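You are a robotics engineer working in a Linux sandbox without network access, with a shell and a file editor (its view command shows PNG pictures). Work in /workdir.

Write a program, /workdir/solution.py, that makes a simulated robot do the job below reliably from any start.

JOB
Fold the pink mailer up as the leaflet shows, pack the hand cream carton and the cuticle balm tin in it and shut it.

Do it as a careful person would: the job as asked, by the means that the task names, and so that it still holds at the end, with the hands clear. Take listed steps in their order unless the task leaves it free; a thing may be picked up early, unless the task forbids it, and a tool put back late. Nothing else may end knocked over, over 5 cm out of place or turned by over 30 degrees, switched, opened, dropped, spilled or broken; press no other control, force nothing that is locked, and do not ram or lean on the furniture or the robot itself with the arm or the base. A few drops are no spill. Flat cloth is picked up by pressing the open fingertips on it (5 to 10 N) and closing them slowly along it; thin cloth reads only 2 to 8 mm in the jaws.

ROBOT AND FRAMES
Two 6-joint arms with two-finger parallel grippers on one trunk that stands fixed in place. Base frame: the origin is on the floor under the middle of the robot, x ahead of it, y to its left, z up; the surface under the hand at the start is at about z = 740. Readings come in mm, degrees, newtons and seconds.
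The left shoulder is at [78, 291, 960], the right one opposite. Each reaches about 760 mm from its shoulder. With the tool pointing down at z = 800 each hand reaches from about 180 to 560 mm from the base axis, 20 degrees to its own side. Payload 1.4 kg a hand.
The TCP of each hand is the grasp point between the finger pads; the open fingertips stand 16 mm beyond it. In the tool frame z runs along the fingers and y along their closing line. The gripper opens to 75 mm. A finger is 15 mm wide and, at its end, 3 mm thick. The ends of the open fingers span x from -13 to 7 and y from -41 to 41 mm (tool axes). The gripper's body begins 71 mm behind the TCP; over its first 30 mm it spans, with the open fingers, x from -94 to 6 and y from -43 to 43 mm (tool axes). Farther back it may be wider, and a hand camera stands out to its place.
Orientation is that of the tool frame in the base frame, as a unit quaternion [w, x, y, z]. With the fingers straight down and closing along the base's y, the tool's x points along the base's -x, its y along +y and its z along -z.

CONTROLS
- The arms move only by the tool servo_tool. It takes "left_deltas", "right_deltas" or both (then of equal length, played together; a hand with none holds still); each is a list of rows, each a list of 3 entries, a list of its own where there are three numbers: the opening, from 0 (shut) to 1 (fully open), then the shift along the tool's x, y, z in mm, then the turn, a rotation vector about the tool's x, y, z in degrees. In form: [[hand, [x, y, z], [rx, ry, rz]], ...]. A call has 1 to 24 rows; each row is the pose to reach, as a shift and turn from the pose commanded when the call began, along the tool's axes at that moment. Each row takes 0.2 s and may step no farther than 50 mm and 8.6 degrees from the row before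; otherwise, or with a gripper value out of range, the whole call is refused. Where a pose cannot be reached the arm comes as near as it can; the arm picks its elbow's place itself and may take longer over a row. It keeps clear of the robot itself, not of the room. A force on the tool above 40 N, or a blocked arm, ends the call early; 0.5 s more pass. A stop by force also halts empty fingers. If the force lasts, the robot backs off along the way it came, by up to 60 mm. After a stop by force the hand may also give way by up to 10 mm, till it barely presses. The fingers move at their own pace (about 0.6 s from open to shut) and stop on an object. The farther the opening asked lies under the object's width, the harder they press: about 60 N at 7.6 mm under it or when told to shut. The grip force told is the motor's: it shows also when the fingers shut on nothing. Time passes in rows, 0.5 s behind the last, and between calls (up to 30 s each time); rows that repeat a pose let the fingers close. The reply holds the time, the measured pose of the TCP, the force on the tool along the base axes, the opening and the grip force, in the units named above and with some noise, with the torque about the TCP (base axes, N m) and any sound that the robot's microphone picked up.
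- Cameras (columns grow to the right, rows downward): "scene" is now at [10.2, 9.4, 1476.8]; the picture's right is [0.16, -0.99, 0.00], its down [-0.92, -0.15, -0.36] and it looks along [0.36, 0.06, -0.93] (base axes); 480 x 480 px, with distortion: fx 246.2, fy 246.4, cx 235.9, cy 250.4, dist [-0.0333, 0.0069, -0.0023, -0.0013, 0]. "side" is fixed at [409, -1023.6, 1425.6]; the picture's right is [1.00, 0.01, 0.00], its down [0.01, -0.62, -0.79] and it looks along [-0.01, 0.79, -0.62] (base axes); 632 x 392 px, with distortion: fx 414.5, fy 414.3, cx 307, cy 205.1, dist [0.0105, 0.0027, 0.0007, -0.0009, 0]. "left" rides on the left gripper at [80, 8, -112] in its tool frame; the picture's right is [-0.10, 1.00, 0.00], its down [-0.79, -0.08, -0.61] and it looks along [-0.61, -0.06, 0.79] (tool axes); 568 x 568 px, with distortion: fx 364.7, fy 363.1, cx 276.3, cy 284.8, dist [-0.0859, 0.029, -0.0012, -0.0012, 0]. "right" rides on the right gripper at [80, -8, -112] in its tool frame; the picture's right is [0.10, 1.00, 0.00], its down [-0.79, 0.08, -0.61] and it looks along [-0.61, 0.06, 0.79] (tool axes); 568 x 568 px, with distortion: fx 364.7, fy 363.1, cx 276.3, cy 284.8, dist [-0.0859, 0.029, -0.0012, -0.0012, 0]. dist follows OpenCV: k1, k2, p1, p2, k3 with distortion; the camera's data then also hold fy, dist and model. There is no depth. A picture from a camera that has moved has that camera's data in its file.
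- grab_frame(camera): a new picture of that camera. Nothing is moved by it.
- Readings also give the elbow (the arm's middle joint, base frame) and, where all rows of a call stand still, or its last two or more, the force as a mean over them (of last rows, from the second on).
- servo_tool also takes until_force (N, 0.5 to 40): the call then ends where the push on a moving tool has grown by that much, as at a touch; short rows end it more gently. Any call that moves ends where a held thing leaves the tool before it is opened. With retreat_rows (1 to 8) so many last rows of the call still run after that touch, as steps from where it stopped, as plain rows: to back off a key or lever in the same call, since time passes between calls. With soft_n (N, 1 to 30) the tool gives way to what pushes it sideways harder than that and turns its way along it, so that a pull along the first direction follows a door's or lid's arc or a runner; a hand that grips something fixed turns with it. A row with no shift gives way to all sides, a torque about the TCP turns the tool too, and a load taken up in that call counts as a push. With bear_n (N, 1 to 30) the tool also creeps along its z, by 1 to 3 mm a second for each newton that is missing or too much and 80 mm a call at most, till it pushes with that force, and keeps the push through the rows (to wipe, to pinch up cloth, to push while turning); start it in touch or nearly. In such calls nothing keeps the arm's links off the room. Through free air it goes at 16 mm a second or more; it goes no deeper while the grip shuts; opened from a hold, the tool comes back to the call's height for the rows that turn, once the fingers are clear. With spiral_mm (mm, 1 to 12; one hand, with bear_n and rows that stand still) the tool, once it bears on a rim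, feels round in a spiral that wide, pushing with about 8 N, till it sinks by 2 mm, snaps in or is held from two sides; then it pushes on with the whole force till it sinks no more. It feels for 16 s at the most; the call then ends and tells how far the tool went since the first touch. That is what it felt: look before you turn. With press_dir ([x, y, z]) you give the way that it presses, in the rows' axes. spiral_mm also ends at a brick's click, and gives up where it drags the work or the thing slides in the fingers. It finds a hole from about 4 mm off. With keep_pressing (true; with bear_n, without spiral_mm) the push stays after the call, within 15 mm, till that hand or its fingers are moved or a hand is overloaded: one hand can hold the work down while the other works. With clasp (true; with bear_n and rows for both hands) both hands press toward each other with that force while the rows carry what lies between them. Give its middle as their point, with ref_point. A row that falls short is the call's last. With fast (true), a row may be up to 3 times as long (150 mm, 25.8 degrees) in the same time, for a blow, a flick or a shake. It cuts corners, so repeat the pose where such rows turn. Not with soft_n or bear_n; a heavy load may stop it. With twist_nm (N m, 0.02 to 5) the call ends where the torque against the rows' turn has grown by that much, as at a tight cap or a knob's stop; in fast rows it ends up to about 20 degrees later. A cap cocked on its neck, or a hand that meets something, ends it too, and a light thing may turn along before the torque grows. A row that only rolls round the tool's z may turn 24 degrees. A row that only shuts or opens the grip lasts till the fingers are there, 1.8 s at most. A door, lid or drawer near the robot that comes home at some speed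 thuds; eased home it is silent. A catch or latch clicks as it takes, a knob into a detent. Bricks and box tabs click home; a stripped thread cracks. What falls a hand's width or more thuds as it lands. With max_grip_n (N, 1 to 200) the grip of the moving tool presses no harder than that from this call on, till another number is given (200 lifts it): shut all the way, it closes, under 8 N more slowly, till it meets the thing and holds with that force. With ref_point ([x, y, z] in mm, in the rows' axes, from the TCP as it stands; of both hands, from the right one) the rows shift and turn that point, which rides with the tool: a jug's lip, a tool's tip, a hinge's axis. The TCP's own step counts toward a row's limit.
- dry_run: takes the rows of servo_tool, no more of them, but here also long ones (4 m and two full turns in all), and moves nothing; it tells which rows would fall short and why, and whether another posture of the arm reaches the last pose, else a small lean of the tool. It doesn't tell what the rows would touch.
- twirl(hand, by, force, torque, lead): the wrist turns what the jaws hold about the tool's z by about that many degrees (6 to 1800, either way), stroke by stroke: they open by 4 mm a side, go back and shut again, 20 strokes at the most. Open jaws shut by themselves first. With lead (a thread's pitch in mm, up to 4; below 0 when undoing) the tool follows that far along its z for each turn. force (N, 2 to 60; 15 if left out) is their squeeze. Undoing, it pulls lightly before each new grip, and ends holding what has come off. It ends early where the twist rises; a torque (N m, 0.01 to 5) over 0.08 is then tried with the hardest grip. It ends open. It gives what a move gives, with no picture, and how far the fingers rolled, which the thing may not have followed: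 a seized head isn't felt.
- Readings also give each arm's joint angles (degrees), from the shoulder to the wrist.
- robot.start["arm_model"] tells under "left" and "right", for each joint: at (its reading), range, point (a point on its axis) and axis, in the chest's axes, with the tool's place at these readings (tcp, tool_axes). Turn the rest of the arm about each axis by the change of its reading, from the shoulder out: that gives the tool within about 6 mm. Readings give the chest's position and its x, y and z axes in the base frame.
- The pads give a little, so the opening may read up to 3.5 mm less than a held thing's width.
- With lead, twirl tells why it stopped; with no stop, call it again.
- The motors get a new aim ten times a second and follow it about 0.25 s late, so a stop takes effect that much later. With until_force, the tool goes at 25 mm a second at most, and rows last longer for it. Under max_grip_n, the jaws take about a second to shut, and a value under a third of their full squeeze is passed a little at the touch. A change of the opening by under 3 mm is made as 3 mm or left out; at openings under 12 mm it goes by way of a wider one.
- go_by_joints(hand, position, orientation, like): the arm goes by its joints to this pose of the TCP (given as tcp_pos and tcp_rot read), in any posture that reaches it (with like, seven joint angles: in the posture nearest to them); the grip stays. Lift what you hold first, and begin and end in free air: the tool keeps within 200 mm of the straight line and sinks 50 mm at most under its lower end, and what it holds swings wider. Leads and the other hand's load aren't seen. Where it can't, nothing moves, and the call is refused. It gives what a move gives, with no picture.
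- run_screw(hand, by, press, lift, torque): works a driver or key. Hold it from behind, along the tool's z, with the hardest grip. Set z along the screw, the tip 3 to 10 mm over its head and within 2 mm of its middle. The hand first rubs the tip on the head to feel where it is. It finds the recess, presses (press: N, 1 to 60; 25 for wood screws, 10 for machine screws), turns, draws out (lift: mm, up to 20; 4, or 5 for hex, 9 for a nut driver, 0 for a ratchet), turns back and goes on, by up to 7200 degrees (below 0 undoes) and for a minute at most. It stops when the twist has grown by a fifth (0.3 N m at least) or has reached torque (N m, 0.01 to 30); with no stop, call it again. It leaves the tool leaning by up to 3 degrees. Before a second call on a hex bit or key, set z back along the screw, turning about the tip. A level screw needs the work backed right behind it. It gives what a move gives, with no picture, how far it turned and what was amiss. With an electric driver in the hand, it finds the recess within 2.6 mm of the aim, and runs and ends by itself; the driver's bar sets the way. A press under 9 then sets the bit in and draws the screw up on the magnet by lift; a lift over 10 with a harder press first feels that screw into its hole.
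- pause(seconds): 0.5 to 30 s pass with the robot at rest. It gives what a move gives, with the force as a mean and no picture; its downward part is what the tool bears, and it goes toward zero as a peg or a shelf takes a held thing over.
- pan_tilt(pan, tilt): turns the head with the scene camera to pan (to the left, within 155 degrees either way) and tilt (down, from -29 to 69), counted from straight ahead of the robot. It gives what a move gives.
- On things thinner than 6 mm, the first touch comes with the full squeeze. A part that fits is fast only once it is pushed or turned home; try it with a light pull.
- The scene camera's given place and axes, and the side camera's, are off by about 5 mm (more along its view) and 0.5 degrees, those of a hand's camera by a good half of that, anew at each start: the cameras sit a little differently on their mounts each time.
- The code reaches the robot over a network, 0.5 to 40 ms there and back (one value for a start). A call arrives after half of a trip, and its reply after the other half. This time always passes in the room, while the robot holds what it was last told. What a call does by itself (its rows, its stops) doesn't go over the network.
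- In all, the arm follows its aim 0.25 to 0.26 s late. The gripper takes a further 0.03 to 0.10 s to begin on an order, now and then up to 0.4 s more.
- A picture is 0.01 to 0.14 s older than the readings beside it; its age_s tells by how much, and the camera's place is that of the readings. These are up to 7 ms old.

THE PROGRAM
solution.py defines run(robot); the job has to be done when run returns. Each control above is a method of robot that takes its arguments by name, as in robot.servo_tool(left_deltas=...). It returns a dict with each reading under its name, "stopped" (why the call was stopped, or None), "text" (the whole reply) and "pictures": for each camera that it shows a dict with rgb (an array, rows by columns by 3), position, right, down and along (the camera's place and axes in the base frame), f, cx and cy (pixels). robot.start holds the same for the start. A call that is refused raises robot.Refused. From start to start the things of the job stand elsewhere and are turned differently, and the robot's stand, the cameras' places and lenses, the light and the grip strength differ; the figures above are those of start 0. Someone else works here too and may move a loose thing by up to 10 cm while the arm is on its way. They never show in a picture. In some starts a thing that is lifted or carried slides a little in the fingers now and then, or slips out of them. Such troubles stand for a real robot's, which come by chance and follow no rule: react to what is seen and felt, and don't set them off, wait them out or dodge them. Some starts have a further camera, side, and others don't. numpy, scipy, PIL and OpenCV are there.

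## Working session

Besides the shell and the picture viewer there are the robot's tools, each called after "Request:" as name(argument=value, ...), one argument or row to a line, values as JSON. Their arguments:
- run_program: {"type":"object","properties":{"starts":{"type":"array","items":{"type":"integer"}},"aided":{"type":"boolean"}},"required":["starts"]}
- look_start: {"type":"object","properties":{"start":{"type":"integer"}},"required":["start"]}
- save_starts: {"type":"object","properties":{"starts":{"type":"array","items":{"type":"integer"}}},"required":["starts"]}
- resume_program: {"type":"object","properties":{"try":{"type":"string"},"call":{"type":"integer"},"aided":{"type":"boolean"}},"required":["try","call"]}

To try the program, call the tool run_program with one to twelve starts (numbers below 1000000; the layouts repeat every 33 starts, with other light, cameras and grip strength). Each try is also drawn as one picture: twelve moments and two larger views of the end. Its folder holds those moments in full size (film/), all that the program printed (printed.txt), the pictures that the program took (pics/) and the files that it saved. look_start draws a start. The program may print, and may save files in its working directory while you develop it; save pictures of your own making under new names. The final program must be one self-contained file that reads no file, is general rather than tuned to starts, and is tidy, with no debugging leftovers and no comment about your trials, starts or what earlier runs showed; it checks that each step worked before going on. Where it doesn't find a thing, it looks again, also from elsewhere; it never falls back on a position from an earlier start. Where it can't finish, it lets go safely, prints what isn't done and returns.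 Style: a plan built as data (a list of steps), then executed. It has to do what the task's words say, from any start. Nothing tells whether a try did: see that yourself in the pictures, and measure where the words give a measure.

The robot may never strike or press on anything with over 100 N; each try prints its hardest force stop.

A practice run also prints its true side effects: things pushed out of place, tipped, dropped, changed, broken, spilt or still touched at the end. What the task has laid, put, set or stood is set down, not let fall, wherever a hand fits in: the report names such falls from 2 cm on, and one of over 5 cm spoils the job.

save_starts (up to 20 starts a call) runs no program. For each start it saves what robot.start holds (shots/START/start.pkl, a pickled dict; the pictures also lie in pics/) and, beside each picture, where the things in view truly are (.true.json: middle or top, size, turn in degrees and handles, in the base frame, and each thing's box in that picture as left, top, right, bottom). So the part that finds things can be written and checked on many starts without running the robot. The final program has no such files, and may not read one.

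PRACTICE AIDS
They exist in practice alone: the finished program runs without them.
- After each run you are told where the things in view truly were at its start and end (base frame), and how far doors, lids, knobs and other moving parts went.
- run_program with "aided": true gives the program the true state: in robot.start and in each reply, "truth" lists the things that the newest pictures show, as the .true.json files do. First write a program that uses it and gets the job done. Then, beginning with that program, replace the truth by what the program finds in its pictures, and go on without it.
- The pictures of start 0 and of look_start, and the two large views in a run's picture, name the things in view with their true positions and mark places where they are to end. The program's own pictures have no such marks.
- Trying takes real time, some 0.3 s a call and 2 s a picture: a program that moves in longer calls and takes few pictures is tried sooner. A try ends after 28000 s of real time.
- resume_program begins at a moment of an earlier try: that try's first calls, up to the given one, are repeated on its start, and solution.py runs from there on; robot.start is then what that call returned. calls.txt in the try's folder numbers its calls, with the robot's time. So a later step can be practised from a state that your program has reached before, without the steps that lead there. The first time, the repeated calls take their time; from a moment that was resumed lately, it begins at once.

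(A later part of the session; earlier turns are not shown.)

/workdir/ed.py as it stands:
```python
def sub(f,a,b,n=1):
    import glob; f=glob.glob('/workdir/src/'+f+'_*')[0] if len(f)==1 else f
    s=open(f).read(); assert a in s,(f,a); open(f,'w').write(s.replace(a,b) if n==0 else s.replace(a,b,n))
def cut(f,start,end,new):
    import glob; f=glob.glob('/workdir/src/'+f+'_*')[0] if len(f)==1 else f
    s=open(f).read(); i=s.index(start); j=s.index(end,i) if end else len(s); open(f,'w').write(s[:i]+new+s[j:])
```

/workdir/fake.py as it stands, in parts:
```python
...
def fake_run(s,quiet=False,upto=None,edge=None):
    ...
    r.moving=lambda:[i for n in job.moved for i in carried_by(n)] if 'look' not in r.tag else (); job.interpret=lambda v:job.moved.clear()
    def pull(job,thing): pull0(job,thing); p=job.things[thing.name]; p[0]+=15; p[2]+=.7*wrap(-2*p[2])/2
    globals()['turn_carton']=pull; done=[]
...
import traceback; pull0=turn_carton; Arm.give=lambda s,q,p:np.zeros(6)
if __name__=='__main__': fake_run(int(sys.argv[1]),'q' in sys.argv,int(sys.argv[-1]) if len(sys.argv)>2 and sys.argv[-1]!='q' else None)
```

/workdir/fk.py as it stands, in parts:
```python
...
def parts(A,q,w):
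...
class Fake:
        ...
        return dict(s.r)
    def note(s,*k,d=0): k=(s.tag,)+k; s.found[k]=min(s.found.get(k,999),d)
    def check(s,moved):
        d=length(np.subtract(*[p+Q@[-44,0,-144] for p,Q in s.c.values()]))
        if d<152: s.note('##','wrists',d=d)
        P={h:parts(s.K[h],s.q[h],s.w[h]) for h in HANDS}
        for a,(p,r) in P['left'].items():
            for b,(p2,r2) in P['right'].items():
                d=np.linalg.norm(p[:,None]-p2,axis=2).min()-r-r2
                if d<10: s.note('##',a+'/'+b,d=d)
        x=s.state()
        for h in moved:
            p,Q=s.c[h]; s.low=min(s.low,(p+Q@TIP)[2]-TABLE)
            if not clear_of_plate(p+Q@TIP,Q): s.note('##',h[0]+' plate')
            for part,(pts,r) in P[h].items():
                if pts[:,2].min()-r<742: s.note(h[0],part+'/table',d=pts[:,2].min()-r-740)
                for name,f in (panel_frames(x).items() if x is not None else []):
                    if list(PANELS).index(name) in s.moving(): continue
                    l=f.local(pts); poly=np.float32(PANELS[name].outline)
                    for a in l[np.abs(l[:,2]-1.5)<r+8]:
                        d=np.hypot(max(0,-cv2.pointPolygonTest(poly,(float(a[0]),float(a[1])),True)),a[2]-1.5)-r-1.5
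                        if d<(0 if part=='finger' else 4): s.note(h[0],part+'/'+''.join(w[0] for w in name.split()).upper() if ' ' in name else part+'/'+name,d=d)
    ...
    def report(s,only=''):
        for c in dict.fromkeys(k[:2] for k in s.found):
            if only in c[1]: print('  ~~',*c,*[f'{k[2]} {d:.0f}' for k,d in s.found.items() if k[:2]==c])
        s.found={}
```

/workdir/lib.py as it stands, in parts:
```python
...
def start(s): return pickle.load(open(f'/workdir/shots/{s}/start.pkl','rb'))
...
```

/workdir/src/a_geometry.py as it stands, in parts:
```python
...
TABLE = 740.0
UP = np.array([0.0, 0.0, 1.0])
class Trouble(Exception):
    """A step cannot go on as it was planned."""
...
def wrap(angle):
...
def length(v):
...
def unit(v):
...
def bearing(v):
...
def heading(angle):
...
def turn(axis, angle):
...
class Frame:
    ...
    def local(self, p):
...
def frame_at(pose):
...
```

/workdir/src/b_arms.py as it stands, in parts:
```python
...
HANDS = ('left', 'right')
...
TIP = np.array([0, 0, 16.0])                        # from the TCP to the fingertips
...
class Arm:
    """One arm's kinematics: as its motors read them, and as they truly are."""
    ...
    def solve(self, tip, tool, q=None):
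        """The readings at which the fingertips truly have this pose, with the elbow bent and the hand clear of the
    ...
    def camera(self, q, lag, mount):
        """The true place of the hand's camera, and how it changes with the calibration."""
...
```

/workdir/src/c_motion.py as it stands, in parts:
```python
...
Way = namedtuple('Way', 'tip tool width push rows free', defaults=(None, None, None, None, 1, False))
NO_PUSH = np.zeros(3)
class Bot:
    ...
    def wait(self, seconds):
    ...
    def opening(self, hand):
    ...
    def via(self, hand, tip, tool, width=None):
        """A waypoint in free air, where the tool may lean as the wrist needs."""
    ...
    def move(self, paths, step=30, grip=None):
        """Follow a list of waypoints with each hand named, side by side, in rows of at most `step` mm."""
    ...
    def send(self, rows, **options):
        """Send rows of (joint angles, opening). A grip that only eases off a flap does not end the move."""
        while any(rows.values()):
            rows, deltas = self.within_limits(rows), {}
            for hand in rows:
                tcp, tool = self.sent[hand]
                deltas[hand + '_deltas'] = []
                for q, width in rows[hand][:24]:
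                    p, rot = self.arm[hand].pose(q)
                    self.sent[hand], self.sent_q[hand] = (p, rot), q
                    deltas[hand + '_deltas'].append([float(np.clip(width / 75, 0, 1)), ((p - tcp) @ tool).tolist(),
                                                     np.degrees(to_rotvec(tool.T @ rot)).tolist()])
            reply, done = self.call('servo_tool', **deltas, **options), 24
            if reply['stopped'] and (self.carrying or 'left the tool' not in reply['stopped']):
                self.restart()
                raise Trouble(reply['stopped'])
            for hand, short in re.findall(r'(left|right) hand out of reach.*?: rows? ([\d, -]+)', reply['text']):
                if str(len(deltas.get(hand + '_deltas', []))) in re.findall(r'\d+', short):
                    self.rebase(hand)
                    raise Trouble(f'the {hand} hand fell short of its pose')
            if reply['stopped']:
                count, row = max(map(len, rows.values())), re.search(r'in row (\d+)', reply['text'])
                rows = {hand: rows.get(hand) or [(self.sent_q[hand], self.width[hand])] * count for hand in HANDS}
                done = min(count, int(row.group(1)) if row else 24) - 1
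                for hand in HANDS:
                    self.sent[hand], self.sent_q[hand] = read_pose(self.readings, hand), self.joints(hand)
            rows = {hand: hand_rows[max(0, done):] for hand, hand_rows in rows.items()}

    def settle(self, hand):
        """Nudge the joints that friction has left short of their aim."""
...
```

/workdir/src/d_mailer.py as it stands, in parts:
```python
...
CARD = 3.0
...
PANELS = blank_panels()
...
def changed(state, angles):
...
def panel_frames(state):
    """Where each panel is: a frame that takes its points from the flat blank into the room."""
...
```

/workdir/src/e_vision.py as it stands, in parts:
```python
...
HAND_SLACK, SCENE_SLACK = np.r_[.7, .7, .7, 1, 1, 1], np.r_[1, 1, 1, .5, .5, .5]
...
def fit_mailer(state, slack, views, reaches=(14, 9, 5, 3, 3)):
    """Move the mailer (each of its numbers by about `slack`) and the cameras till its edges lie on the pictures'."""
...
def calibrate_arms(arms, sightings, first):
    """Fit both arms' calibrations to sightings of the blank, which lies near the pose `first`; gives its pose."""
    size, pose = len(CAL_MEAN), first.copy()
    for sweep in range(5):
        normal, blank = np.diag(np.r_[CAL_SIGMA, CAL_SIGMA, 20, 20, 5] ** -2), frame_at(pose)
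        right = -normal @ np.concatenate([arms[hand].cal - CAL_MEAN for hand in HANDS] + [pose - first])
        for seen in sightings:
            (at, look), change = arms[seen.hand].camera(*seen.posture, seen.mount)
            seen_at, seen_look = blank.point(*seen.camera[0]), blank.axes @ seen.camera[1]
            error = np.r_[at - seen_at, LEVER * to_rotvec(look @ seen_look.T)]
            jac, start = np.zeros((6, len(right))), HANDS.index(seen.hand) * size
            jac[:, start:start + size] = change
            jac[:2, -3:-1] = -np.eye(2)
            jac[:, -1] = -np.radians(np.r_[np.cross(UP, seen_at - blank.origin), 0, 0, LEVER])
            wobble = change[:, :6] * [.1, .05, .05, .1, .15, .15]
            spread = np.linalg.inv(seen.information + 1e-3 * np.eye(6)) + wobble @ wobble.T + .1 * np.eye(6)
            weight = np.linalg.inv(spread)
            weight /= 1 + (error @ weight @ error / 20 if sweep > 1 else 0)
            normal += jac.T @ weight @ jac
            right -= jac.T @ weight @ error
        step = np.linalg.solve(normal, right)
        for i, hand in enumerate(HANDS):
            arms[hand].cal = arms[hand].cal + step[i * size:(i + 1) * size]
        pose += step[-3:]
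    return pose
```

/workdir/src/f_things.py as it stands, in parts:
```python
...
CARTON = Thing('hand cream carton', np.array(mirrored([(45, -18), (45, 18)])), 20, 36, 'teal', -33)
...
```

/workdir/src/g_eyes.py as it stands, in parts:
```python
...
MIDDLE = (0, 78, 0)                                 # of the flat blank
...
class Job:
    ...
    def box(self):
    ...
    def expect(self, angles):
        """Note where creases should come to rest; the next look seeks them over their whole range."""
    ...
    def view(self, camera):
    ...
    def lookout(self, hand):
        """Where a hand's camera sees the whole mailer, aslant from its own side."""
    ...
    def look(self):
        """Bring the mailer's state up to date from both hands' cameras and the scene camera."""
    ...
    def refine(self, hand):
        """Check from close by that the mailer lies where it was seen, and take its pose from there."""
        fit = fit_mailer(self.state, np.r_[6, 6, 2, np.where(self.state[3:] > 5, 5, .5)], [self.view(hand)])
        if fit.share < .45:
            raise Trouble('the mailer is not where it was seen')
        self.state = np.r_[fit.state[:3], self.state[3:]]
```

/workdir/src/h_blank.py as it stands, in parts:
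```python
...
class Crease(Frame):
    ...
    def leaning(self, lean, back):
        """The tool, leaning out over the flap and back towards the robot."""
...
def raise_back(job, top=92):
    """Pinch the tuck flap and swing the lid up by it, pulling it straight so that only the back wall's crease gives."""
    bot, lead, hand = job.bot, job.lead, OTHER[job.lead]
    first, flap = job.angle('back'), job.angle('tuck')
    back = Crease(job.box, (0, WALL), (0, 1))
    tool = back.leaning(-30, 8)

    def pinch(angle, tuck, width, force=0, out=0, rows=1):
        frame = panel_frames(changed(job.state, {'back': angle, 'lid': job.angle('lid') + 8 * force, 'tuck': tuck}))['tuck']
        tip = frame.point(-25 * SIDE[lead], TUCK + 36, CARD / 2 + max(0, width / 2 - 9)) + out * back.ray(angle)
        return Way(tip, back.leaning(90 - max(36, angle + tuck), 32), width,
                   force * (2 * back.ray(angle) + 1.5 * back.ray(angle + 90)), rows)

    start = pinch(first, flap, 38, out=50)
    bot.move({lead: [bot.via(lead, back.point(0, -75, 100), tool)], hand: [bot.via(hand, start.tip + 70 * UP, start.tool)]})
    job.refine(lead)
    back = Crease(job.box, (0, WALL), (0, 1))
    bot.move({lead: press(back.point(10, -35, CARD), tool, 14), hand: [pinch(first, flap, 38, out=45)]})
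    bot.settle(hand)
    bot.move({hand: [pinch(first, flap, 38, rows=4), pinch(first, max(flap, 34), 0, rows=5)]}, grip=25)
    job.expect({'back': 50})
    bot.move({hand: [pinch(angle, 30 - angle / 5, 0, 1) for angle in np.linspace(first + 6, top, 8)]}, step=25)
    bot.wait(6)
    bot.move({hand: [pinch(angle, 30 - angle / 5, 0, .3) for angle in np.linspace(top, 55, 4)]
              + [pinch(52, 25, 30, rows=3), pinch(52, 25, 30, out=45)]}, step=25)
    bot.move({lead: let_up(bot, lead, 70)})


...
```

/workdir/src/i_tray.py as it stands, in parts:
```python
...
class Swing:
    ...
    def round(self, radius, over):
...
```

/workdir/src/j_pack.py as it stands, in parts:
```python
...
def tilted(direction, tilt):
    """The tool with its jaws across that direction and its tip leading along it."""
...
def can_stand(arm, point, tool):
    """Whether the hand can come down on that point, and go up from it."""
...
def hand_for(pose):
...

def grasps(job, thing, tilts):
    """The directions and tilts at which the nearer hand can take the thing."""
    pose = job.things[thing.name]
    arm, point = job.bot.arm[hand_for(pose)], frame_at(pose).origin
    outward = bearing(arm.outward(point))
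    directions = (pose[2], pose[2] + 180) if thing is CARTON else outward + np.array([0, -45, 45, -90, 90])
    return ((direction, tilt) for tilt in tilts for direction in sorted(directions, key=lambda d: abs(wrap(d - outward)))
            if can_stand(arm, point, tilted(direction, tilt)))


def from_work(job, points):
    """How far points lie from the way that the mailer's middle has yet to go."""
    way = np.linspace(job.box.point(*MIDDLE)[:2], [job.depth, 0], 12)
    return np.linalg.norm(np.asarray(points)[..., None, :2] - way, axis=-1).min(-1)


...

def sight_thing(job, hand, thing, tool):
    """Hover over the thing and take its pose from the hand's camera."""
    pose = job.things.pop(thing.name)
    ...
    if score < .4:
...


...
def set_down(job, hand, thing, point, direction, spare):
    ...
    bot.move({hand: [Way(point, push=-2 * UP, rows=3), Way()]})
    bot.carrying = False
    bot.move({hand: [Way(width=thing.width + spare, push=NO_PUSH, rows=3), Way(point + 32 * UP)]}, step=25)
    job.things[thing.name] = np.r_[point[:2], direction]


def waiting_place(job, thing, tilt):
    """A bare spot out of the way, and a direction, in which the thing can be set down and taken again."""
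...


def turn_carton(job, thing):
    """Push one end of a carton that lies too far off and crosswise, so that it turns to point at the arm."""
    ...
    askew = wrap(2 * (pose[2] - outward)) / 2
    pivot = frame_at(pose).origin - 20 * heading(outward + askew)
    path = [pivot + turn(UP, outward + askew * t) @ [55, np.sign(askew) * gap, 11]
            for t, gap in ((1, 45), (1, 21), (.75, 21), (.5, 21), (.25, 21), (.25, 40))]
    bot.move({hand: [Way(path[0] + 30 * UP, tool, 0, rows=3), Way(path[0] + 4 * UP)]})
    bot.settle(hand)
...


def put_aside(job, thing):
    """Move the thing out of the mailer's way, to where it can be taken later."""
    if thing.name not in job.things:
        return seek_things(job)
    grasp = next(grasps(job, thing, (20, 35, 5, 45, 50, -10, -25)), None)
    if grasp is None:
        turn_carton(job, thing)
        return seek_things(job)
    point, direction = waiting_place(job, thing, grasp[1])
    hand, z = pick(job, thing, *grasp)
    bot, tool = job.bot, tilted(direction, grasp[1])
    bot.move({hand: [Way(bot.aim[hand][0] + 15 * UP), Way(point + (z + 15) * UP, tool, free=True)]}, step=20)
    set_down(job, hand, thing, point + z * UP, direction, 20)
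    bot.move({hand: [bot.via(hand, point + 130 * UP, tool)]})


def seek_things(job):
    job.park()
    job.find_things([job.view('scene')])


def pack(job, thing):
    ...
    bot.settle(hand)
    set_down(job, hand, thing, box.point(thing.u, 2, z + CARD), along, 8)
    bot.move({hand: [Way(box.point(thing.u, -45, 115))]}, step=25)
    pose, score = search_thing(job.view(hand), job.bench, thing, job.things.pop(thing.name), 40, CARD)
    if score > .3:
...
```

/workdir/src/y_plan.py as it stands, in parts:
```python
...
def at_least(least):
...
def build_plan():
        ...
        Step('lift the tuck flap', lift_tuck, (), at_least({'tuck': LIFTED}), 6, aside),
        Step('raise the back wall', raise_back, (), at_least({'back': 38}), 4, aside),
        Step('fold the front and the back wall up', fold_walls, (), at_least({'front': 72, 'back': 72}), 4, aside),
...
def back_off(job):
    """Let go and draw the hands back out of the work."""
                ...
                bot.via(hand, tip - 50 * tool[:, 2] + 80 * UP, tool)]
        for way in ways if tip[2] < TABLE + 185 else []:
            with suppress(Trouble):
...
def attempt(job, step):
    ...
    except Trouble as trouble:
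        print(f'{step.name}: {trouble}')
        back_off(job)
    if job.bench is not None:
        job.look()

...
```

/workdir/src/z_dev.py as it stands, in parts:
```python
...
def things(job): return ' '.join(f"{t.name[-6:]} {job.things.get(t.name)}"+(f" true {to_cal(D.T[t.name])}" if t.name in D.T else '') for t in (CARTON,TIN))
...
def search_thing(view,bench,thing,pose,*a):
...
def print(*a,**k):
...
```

```bash
cd /workdir; python3 - <<'E'
exec(open('ed.py').read())
sub('e','CAL_SIGMA, 20, 20, 5]','CAL_SIGMA, 5, 5, .8]')
sub('g',"""        fit = fit_mailer(self.state, np.r_[6, 6, 2, np.where(self.state[3:] > 5, 5, .5)], [self.view(hand)])
""","""        view = self.view(hand)
        view.slack = 2.5 * HAND_SLACK
        fit = fit_mailer(self.state, np.r_[2.5, 2.5, .8, np.where(self.state[3:] > 5, 5, .5)], [view])
""")
sub('h','top=92','top=76')
sub('h','angle + tuck), 32)','angle + tuck), 20)')
sub('h','back.leaning(-30, 8)','back.leaning(-42, 8)')
sub('h','np.linspace(top, 55, 4)','np.linspace(top, 48, 3)')
sub('h','pinch(52, 25, 30, rows=3), pinch(52, 25, 30, out=45)','pinch(44, 25, 36, rows=3), pinch(44, 25, 36, out=45)')
sub('h',"job.expect({'back': 50})","job.expect({'back': 42})")
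sub('h',"bot.wait(6)","bot.wait(7)")
sub('y',"at_least({'back': 38})","at_least({'back': 33})")
sub('y',"""    for hand in HANDS:
        tip, tool = bot.tip(hand)
        width = min(75, bot.opening(hand) + 15) if bot.opening(hand) > 1.5 else 0""","""    for hand in sorted(HANDS, key=lambda hand: -bot.tip(hand)[0][2]):
        tip, tool = bot.tip(hand)
        width = min(75, bot.opening(hand) + 20) if bot.opening(hand) > 1.5 or tip[2] > TABLE + 90 else 0""")
sub('y',"for way in ways if tip[2] < TABLE + 185 else []:","for way in ways if length(tip - job.lookout(hand).tip) > 30 else []:")
sub('y',"    bot.carrying = False\n","    bot.carrying = False\n")
sub('y',"""        print(f'{step.name}: {trouble}')
        back_off(job)
    if job.bench is not None:
        job.look()""","""        print(f'{step.name}: {trouble}')
        back_off(job)
    if job.bench is not None:
        job.look()""")
sub('y',"for way in ways if length(tip - job.lookout(hand).tip) > 30 else []:","for way in ways if tip[2] < TABLE + 185 or bot.opening(hand) < 70 else []:")
cut('j','def grasps','def from_work','''Grasp = namedtuple('Grasp', 'direction tilt short')     # short is how far before the thing's middle it is taken


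def grasps(job, thing, tilts, shorts=(0,)):
    """The ways in which the nearer hand can take the thing."""
    pose = job.things[thing.name]
    arm, point = job.bot.arm[hand_for(pose)], frame_at(pose).origin
    outward = bearing(arm.outward(point))
    directions = (pose[2], pose[2] + 180) if thing is CARTON else outward + np.array([0, -45, 45, -90, 90])
    directions = sorted(directions, key=lambda direction: abs(wrap(direction - outward)))
    return (Grasp(direction, tilt, short) for short, tilt, direction in product(shorts, tilts, directions)
            if can_stand(arm, point - short * heading(direction), tilted(direction, tilt)))


''')
cut('j','def sight_thing','def waiting_place','''def sight_thing(job, hand, thing, tool, short=0):
    """Hover over the thing and take its pose from the hand's camera."""
    pose = job.things.pop(thing.name)
    point = frame_at(pose).origin - short * unit(tool[:, 2] * [1, 1, 0])
    job.bot.move({hand: [job.bot.via(hand, point + 130 * UP, tool, 75), Way(point + 45 * UP, tool)]})
    seen, score = search_thing(job.view(hand), job.bench, thing, pose, 120)
    if score < .4:
        raise Trouble(f'the {thing.name} is not where it was seen')
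    job.things[thing.name] = seen
    if length(seen[:2] - pose[:2]) > 22:
        raise Trouble(f'the {thing.name} has been moved')
    return seen


def pick(job, thing, direction, tilt, short):
    """Feel for the table beside the thing and take it by its sides; gives the fingertips' height over its underside."""
    bot, hand = job.bot, hand_for(job.things[thing.name])
    pose = sight_thing(job, hand, thing, tilted(direction, tilt), short)
    if thing is CARTON:
        direction += wrap(2 * (pose[2] - direction)) / 2
    point, tool = frame_at(pose).origin - short * heading(direction), tilted(direction, tilt)
    for z in (32, 14):
        bot.move({hand: [Way(point + z * UP, tool, min(75, thing.width + 26), rows=2)]})
        bot.settle(hand)
    bot.move({hand: [Way(point + 2 * UP, push=-2.5 * UP), Way(rows=2)]})
    touch = bot.tip(hand)[0][2] - TABLE
    bot.move({hand: [Way(point + (touch + 3) * UP, push=NO_PUSH), Way(width=0, rows=6)]}, grip=25)
    if not 15 < bot.opening(hand) < thing.width + 4:
        raise Trouble(f'the grip missed the {thing.name}')
    del job.things[thing.name]
    bot.carrying = True
    return hand, bot.tip(hand)[0][2] - TABLE - touch + 4


def set_down(job, hand, thing, point, spare):
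    """Lower the thing till it stands, with the fingertips at that point, and let it go."""
    bot = job.bot
    bot.move({hand: [Way(point + 12 * UP)]}, step=20)
    bot.settle(hand)
    bot.move({hand: [Way(point, push=-2 * UP, rows=3), Way()]})
    bot.carrying = False
    bot.move({hand: [Way(width=thing.width + spare, push=NO_PUSH, rows=3), Way(point + 32 * UP)]}, step=25)


''')
cut('j','    pivot = frame_at(pose)','    bot.move({hand: [Way(path[0] + 30','''    pivot, last = frame_at(pose).origin - 40 * heading(outward + askew), askew - np.sign(askew) * 38
    path = [pivot + turn(UP, outward + angle) @ [72, np.sign(askew) * gap, 11]
            for angle, gap in ((askew, 45), (askew, 21), ((askew + last) / 2, 21), (last, 21), (last, 35))]
''')
cut('j','def put_aside','def seek_things','''def put_aside(job, thing):
    """Move the thing out of the mailer's way, to where it can be taken later."""
    if thing.name not in job.things:
        return seek_things(job)
    grasp = next(grasps(job, thing, (20, 35, 5, 45, -10, -25, 50), (0, 28) if thing is CARTON else (0,)), None)
    if grasp is None:
        turn_carton(job, thing)
        return seek_things(job)
    point, direction = waiting_place(job, thing, grasp.tilt)
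    hand, z = pick(job, thing, *grasp)
    bot, tool, tip = job.bot, tilted(direction, grasp.tilt), point - grasp.short * heading(direction) + z * UP
    bot.move({hand: [Way(bot.aim[hand][0] + 15 * UP), Way(tip + 15 * UP, tool, free=True)]}, step=20)
    set_down(job, hand, thing, tip, 20)
    job.things[thing.name] = np.r_[point[:2], direction]
    bot.move({hand: [bot.via(hand, point + 130 * UP, tool)]})


''')
sub('j',"set_down(job, hand, thing, box.point(thing.u, 2, z + CARD), along, 8)","set_down(job, hand, thing, box.point(thing.u, 2, z + CARD), 8)")
sub('j',"job.things.pop(thing.name), 40, CARD)","np.r_[box.point(thing.u, 2, 0)[:2], along], 40, CARD)")
sub('fk.py',"if d<10: s.note('##',a+'/'+b,d=d)","if d<(40 if 'forearm' in (a,b) else 10): s.note('##',a+'/'+b,d=d)")
sub('fake.py',"p[0]+=15; p[2]+=.7*wrap(-2*p[2])/2","p[0]+=28; p[2]+=38*np.sign(wrap(-2*p[2]))")
E
for s in 27 28 29; do python3 fake.py $s q 10; done; python3 fake.py 3 | grep "~~"
```

```text
27 puth puth layb layb liftf liftf liftt liftt raiseb foldf turnb turnb liftl liftl 307 138
28 puth puth layb layb liftf liftf liftt liftt raiseb foldf turnb turnb putc liftl liftl 336 161
29 puth puth putc layb layb liftf liftf liftt liftt raiseb foldf turnb turnb liftl liftl 340 163
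  ~~ turn the box to face the robot l cam/tuck -16 cam/lid -4 cam/RW -1
  ~~ fold the left ears in l rail/LI 3
  ~~ fold the right ears in l rail/LFE 2
  ~~ fold the right ears in ## r plate 0
  ~~ set the walls upright r rail/RFE 2
  ~~ roll the left side in r housing/tuck 2 rail/RFE 3
  ~~ roll the left side in l bar/tuck 1 rail/LFE 2
  ~~ roll the left side in ## wrists 140
  ~~ roll the right side in l rail/LT 1 rail/LFE 3 rail/LO 3 rail/LI 2
  ~~ roll the right side in r bar/tuck 1 rail/RFE 2
  ~~ roll the right side in ## wrists 140
  ~~ pack the hand cream carton l bar/LFE 1 bar/LT 0 bar/LI -1
  ~~ pack the cuticle balm tin r bar/RFE 3 bar/RT 1 bar/RI 0
  ~~ fold the left wing ## cam/housing 4
  ~~ fold the right wing l rail/LW 0
  ~~ shut the lid l rail/tuck 3
```

```bash
cd /workdir; python3 - <<'E'
exec(open('ed.py').read())
sub('j',"""    way = np.linspace(job.box.point(*MIDDLE)[:2], [job.depth, 0], 12)
""","""    way = np.r_[np.linspace(job.box.point(*MIDDLE)[:2], [job.depth, 0], 12), [[job.depth + 90, 0]]]
""")
sub('fk.py',"def note(s,*k,d=0): k=(s.tag,)+k; s.found[k]=min(s.found.get(k,999),d)","""def note(s,*k,d=0):
        k=(s.tag,)+k; x=s.state(); at=[] if x is None else [frame_at(x).local(p+Q@TIP).round().astype(int).tolist() for h,(p,Q) in s.c.items() if k[1] in('##',h[0])]
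        s.found[k]=min(s.found.get(k,(999,)),(d,str(at).replace(' ','')[1:-1]))""")
sub('fk.py',"f'{k[2]} {d:.0f}'","f'{k[2]} {d[0]:.0f}{d[1]}'")
E
python3 fake.py 3 | grep "~~"
```

```text
  ~~ turn the box to face the robot l cam/tuck -16[36,0,76] cam/lid -4[36,-1,50] cam/RW -1[36,-1,50]
  ~~ fold the left ears in l rail/LI 3[-88,-18,21]
  ~~ fold the right ears in l rail/LFE 2[-26,-23,-2]
  ~~ fold the right ears in ## r plate 0[-26,-23,-2],[165,-88,10]
  ~~ set the walls upright r rail/RFE 2[26,-23,-2]
  ~~ roll the left side in r housing/tuck 2[22,-17,29] rail/RFE 3[26,-23,-2]
  ~~ roll the left side in l bar/tuck 1[-84,31,92] rail/LFE 2[-91,43,12]
  ~~ roll the left side in ## wrists 140[-70,30,34],[26,-23,-2]
  ~~ roll the right side in l rail/LT 1[-26,-23,-2] rail/LFE 3[-26,-23,-2] rail/LO 3[-26,-23,-2] rail/LI 2[-26,-23,-2]
  ~~ roll the right side in r bar/tuck 1[84,31,92] rail/RFE 2[91,43,12]
  ~~ roll the right side in ## wrists 140[-26,-23,-2],[70,30,34]
  ~~ pack the hand cream carton l bar/LFE 1[-34,3,0] bar/LT 0[-34,3,0] bar/LI -1[-34,3,0]
  ~~ pack the cuticle balm tin r bar/RFE 3[26,3,0] bar/RT 1[26,3,0] bar/RI 0[26,3,0]
  ~~ fold the left wing ## cam/housing 4[-39,59,118],[23,8,24]
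  ~~ fold the right wing l rail/LW 0[-31,8,26]
  ~~ shut the lid l rail/tuck 3[21,63,137]
```

```bash
cd /workdir; grep -n "def " dev/act.py | tr '\n' ' '; grep -n -A8 "def hold(\|def hold_floor\|def holder" dev/act.py | cut -c1-220; grep -n -i "hold" runs/048_start32/solution.py | tail -8 | cut -c1-260; grep -n -A22 "def roll" runs/048_start32/solution.py | cut -c1-250 | tail -26
```

```text
3:def reach(h,p): return np.linalg.norm((np.asarray(p)-BASE[h])[:2]) 4:def radial(h,p,lean=None): 8:def wrap(a): return (a+180)%360-180 10:def plan_drag(now,goal,edge=230): 24:def drag(B,now,goal,P=7,mu=.6): 36:    def __init__(s,f,at,out): 38:    def P(s,*p): return s.o+s.Q@np.array(p,float) 39:    def V(s,*p): return s.Q@np.array(p,float) 40:    def R(s,lean,back=0): return frame(s.V(-sd(back),-sd(lean)*cd(back),-cd(lean)*cd(back)),s.V(1,0,0)) 41:    def inv(s,p): return s.Q.T@(p-s.o) 42:    def arc(s,t,r,push=0,off=4,R=None,w=0): return W(s.P(0,r*cd(t)+off*sd(t),1.5+r*sd(t)-off*cd(t)),R,w,s.V(0,-push*sd(t),push*cd(t))) 43:def lift_pose(C,d,z,t,w,g=None,f=None,n=1,back=0): 46:def edge_lift(B,h,C,width,d=9,roll=40,back=0): 54:def hold(f,u,v,R,force=12): return [W(f.P(u,v,30),R,0),W(f.P(u,v,9),n=2),W(f.P(u,v,3),n=2),W(f=[0,0,-force])] 55:def unhold(B,h,up=60): 57:def easy(B,h,p,R): 64:def via(B,h,p,R,w=None): return W(p,easy(B,h,p,R),w) 65:def fold_front(B,f,t=144): 70:def fold_back(B,f,t=144): 82:def ang(x,name): return x[3+CREASES.index(name)] 83:def look_way(B,h,target,w=75): 86:def plan_carry(B,now,goal,wall): 100:def carry(B,x,goal): 110:def put(x,**k): 112:def slant(f,k,lean,az): 115:def hold_floor(B,h,f,force=12,u=5): 118:def fold_ear(B,h,wall,end=156): 120:    def way(phi,r=38,push=0,up=0): 127:def nudge_walls(B,h): 132:def fold_side(B,h): 134:    def way(t,psi,lean,w,push=0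,back=45,r=48): 151:def lift_side(B,h): 154:def grasp_R(az,tilt=35): 156:def pick(B,h,xy,az,width): 161:def pack(B,h,u,z,width): 167:def hold_item(B,h,f,u,z,force=20): 171:def fold_wing(B,h,end=160): 173:    def grip(phi,r,w,az=None,n_=1): 179:    def way(phi,r=42,push=0,up=0): 187:def on_tuck(x,lid,tuck,u,r,off=0): 189:def hold_ridge(B,h,f,force=20): 192:def shut_lid(B,h): 194:    def tool(b,s): return f.R([-k*sd(s),cd(s)*sd(b),-cd(s)*cd(b)],[k,0,0]) 195:    def grip(t,r,w,n=1,l=l0): return W(on_tuck(x,l,t,k*10,r)[0],tool(l+t,np.interp(l+t,[16,60],[40,25])),w,None,n) 200:    def way(l,t,b,ml=0,mt=0,off=2,w=36,s=15): 210:def vee(B,h,x,l,t,a,r,ml=0,mt=0,off=2,up=0,s=15): 214:def insert(B,h,part=0): 216:    def hook(l,b,ml=0,w=72,a=20,off=2,up=0): 54:def hold(f,u,v,R,force=12): return [W(f.P(u,v,30),R,0),W(f.P(u,v,9),n=2),W(f.P(u,v,3),n=2),W(f=[0,0,-force])]
55-def unhold(B,h,up=60):
56-    p,R=B.goal[h]; return [W(f=[0,0,0]),W(p-R[:,2]*up)]
57-def easy(B,h,p,R):
58-    """R, leaned outward as far as the wrist needs at p"""
59-    d=unit((np.asarray(p)-BASE[h])*[1,1,0]); ax=np.cross(d,[0,0,1]); q=B.qd[h]
60-    for a in range(0,70,3):
61-        Q=rodr(ax,np.radians(a))@R; q,e=B.solve(h,p,Q,q)
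62-        if e<1 and q[3]<82: return Q
--
115:def hold_floor(B,h,f,force=12,u=5):
116-    k=UK[h]; R=f.R([-k*.24,.3,-1],[0,-1,0]); return [via(B,h,f.P(k*(u+25),-55,110),R,0),W(f.P(k*(u+10),-36,60),R)]+hold(f,k*u,-22,R,force)
117-EAR_LEAN={'front':[(0,40,55),(50,45,40),(100,55,20),(160,55,15)],'back':[(0,58,0),(50,55,10),(100,45,35),(160,35,60)]}
118-def fold_ear(B,h,wall,end=156):
119-    f=F(B.x); k=UK[h]; s=1 if wall=='back' else -1; Q,t=panel_frames(B.x)[wall]; a=Q[:,0]*k; n=Q[:,2]; o=t+Q@[k*90,s*(56.5+17),1.5]; tab=np.array(EAR_LEAN[wall]).T
120-    def way(phi,r=38,push=0,up=0):
121-        m=a*sd(phi)-n*cd(phi); return W(o+r*(a*cd(phi)+n*sd(phi))+5*m+[0,0,up],slant(f,k,np.interp(phi,tab[0],tab[1]),np.interp(phi,tab[0],tab[2])),0,-push*m)
122-    B.move(**{h:[way(-10,90,up=90),way(-15,80),way(-15,42)]})
123-    for phis in ((0,25,50),(75,100),(120,140,end)):
449:def hold(f,u,v,R,force=12): return [W(f.P(u,v,30),R,0),W(f.P(u,v,9),n=2),W(f.P(u,v,3),n=2),W(f=[0,0,-force])]
450:def unhold(B,h,up=60):
462:    B.move(left=[W(C.P(0,95,50),C.R(50,5),0),W(C.P(0,75,5))],right=hold(f,-5,32,C.R(-30,12)),kw=dict(max_grip_n=200))
510:def hold_floor(B,h,f,force=12,u=5):
511:    k=UK[h]; R=f.R([-k*.24,.3,-1],[0,-1,0]); return [via(B,h,f.P(k*(u+25),-55,110),R,0),W(f.P(k*(u+10),-36,60),R)]+hold(f,k*u,-22,R,force)
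552:    B.move(right=unhold(B,'right',50)+[W(f.P(50,-70,110))]); B.x=snap(B,B.x,'tray')
```

```bash
cd /workdir; grep -h "hold_floor(" runs/04[0-8]_start32/solution.py | grep -v "^def" | cut -c1-200 | sort | uniq; sed -n 132,150p dev/act.py | cut -c1-260
```

```text
    B.move(right=hold_floor(B,'right',f,u=28),kw=dict(max_grip_n=200))
def fold_side(B,h):
    f=F(B.x); k=UK[h]; o=OTHER[h]; C=Crease(f,(k*93.3,25),(k,0)); e=lambda a:np.array([0,cd(a),sd(a)])
    def way(t,psi,lean,w,push=0,back=45,r=48):
        R=C.R(lean,back); y=R[:,1]*np.sign(R[:,1]@C.Q[:,1]); m=e(psi-90)
        return W(C.P(*([0,0,1.5]+63*e(t)+r*e(psi)+4*m))+y*w/2,R,w,C.V(*-push*m))
    B.move(**{h:[W(C.P(20,160,60),C.R(50,10),0),W(C.P(0,145,10),n=3)]}); B.settle(h)
    B.move(**{h:[W(C.P(0,116,10)),way(5,30,50,0,1,10),way(25,50,45,0,2,15),way(45,70,35,30,2,22),way(65,90,30,62,2,30),way(88,115,25,62,2,35)]},step=20); put(B.x,**{h+'_outer':90,h+'_inner':25})
    B.move(**{h:[way(92,135,20,62,3,38),way(92,155,14,62,3,42),way(92,172,8,62,3)]},step=20); put(B.x,**{h+'_top':14,h+'_inner':77}); tell(B,B.x)
    B.move(**{h:[way(92,p,(225-p)/7,5-53*cd(p),3,45) for p in (190,208,225)]},step=15); put(B.x,**{h+'_top':70,h+'_inner':70}); tell(B,B.x); show(B,f,hands=[h])
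    R=C.R(0,50); press=lambda P:np.r_[0,0,-P,np.cross(R@[.006,0,-.087],[0,0,-P])]
    B.move(**{h:[W(C.P(-17,-7,30),R,26,[0,0,0],4),W(w=18,n=3)]},kw=dict(max_grip_n=20)); B.settle(h); tell(B,B.x); show(B,f,hands=[h])
    B.move(**{h:[W(C.P(-17,-6,19),n=3),W(C.P(-17,-5,16),f=press(22)),W(n=2)]}); tell(B,B.x); show(B,f,hands=[h])
    n=B.clicks
    for attempt in range(5):
        B.move(**{h:[W(w=0,f=press(22)),W(n=6)]},kw=dict(max_grip_n=25)); put(B.x,**{h+'_top':90,h+'_inner':90}); tell(B,B.x); show(B,f,hands=[h])
        if B.clicks>n: break
        B.move(**{h:[W(w=13),W(f=press(26)),W(n=5)]}); tell(B,B.x); show(B,f,hands=[h])
        if B.clicks>n: break
    B.move(**{h:[W(f=[0,0,0]),W(w=50,n=3),W(C.P(40,0,100))]},kw=dict(max_grip_n=200)); B.x=tell(B,B.x)
```

```bash
cd /workdir; cat > t2.py <<'E'
exec(open('/workdir/fake.py').read().replace("if __name__=='__main__'","if 0"))
REC=[]; chk=Fake.check
def check(s,m):
    if s.tag in('roll the left side in','fold the left ears in','set the walls upright') and 'left' in m: REC.append((s.tag,s.q['left'].copy(),s.w['left'],s.state().copy()))
Fake.check=check; fake_run(3,False,17) if 0 else None
import io,contextlib
with contextlib.redirect_stdout(io.StringIO()): fake_run(3,False,17)
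st=start(3); A={h:Arm(st,h) for h in HANDS}; x=REC[-1][3]; box=frame_at(x)
L=[(parts(A['left'],q,w),A['left'].pose(q)) for t,q,w,_ in REC[::2]]; L=[l for l in L if box.local(l[1][0])[0]>-130]; print(len(L))
LW=np.array([p+Q@[-44,0,-144] for _,(p,Q) in L]); LP=np.vstack([np.c_[p,np.full(len(p),r)] for P,_ in L for n,(p,r) in P.items() if n not in('forearm',)]); LP=LP[box.local(LP[:,:3])[:,0]>-75]
S=[changed(x,{'right front ear':95,'right back ear':95,'front':88,'back':88,'right outer':90,'right top':85,'right inner':95,'tuck':30,'lid':3}),changed(x,{'right front ear':0,'right back ear':0,'front':80,'back':80,'tuck':30,'lid':3,'right outer':0,'right top':0,'right inner':30})]
def cloud(x):
    out=[]
    for n,f in panel_frames(x).items():
        if n=='floor' or 'left' in n: continue
        o=np.float32(PANELS[n].outline); g=[(u,v,1.5) for u in np.linspace(o[:,0].min(),o[:,0].max(),int(np.ptp(o[:,0])/4)+2) for v in np.linspace(o[:,1].min(),o[:,1].max(),int(np.ptp(o[:,1])/4)+2) if cv2.pointPolygonTest(o,(u,v),True)>-.1]; out+=[f.point(*p) for p in g]
    return np.array(out)
from scipy.spatial import cKDTree
tree=cKDTree(np.vstack([cloud(s) for s in S])); trees=[(cKDTree(LP[LP[:,3]==r,:3]),r) for r in set(LP[:,3])]
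def ev(u,v,a,b,c):
    tool=box.tool([-a,b,-1],[c,-1,0]); q=A['right'].solve(box.point(u,v,3),tool)
    if q is None or q[3]>84: return [-99]*3,''
    P=parts(A['right'],q,0); p,Q=A['right'].pose(q); d={n:tree.query(p_)[0].min()-r-1.5 for n,(p_,r) in P.items()}
    return [min(d.values()),np.linalg.norm(LW-(p+Q@[-44,0,-144]),axis=1).min()-147,min(t.query(p_)[0].min()-r-r2 for p_,r in P.values() for t,r2 in trees)],min(d,key=d.get)
print(ev(28,-22,.24,.3,0))
rng=np.random.default_rng(0); best=(-99,np.array([28,-22,.24,.3,0]))
for i in range(700):
    c=best[1]+rng.normal(size=5)*[8,8,.08,.08,.2]*(1 if i<400 else .4); e=ev(*c); sc=min(e[0][0],e[0][1]/1.5,e[0][2]/1.5)
    if sc>best[0]: best=(sc,c,e)
print(best[0],best[1].round(2).tolist(),best[2])
E
time python3 t2.py
```

```text
93
([np.float64(-25.647172422563383), np.float64(-2.6214796486447938), np.float64(18.699073957875463)], 'housing')
0.4903473364001105 [16.84, -37.63, 0.33, 0.41, -0.2] ([np.float64(0.4903473364001105), np.float64(5.1397746544608935), np.float64(16.511843590781112)], 'finger')
real	0m12.343s
user	0m12.484s
sys	0m0.056s
```

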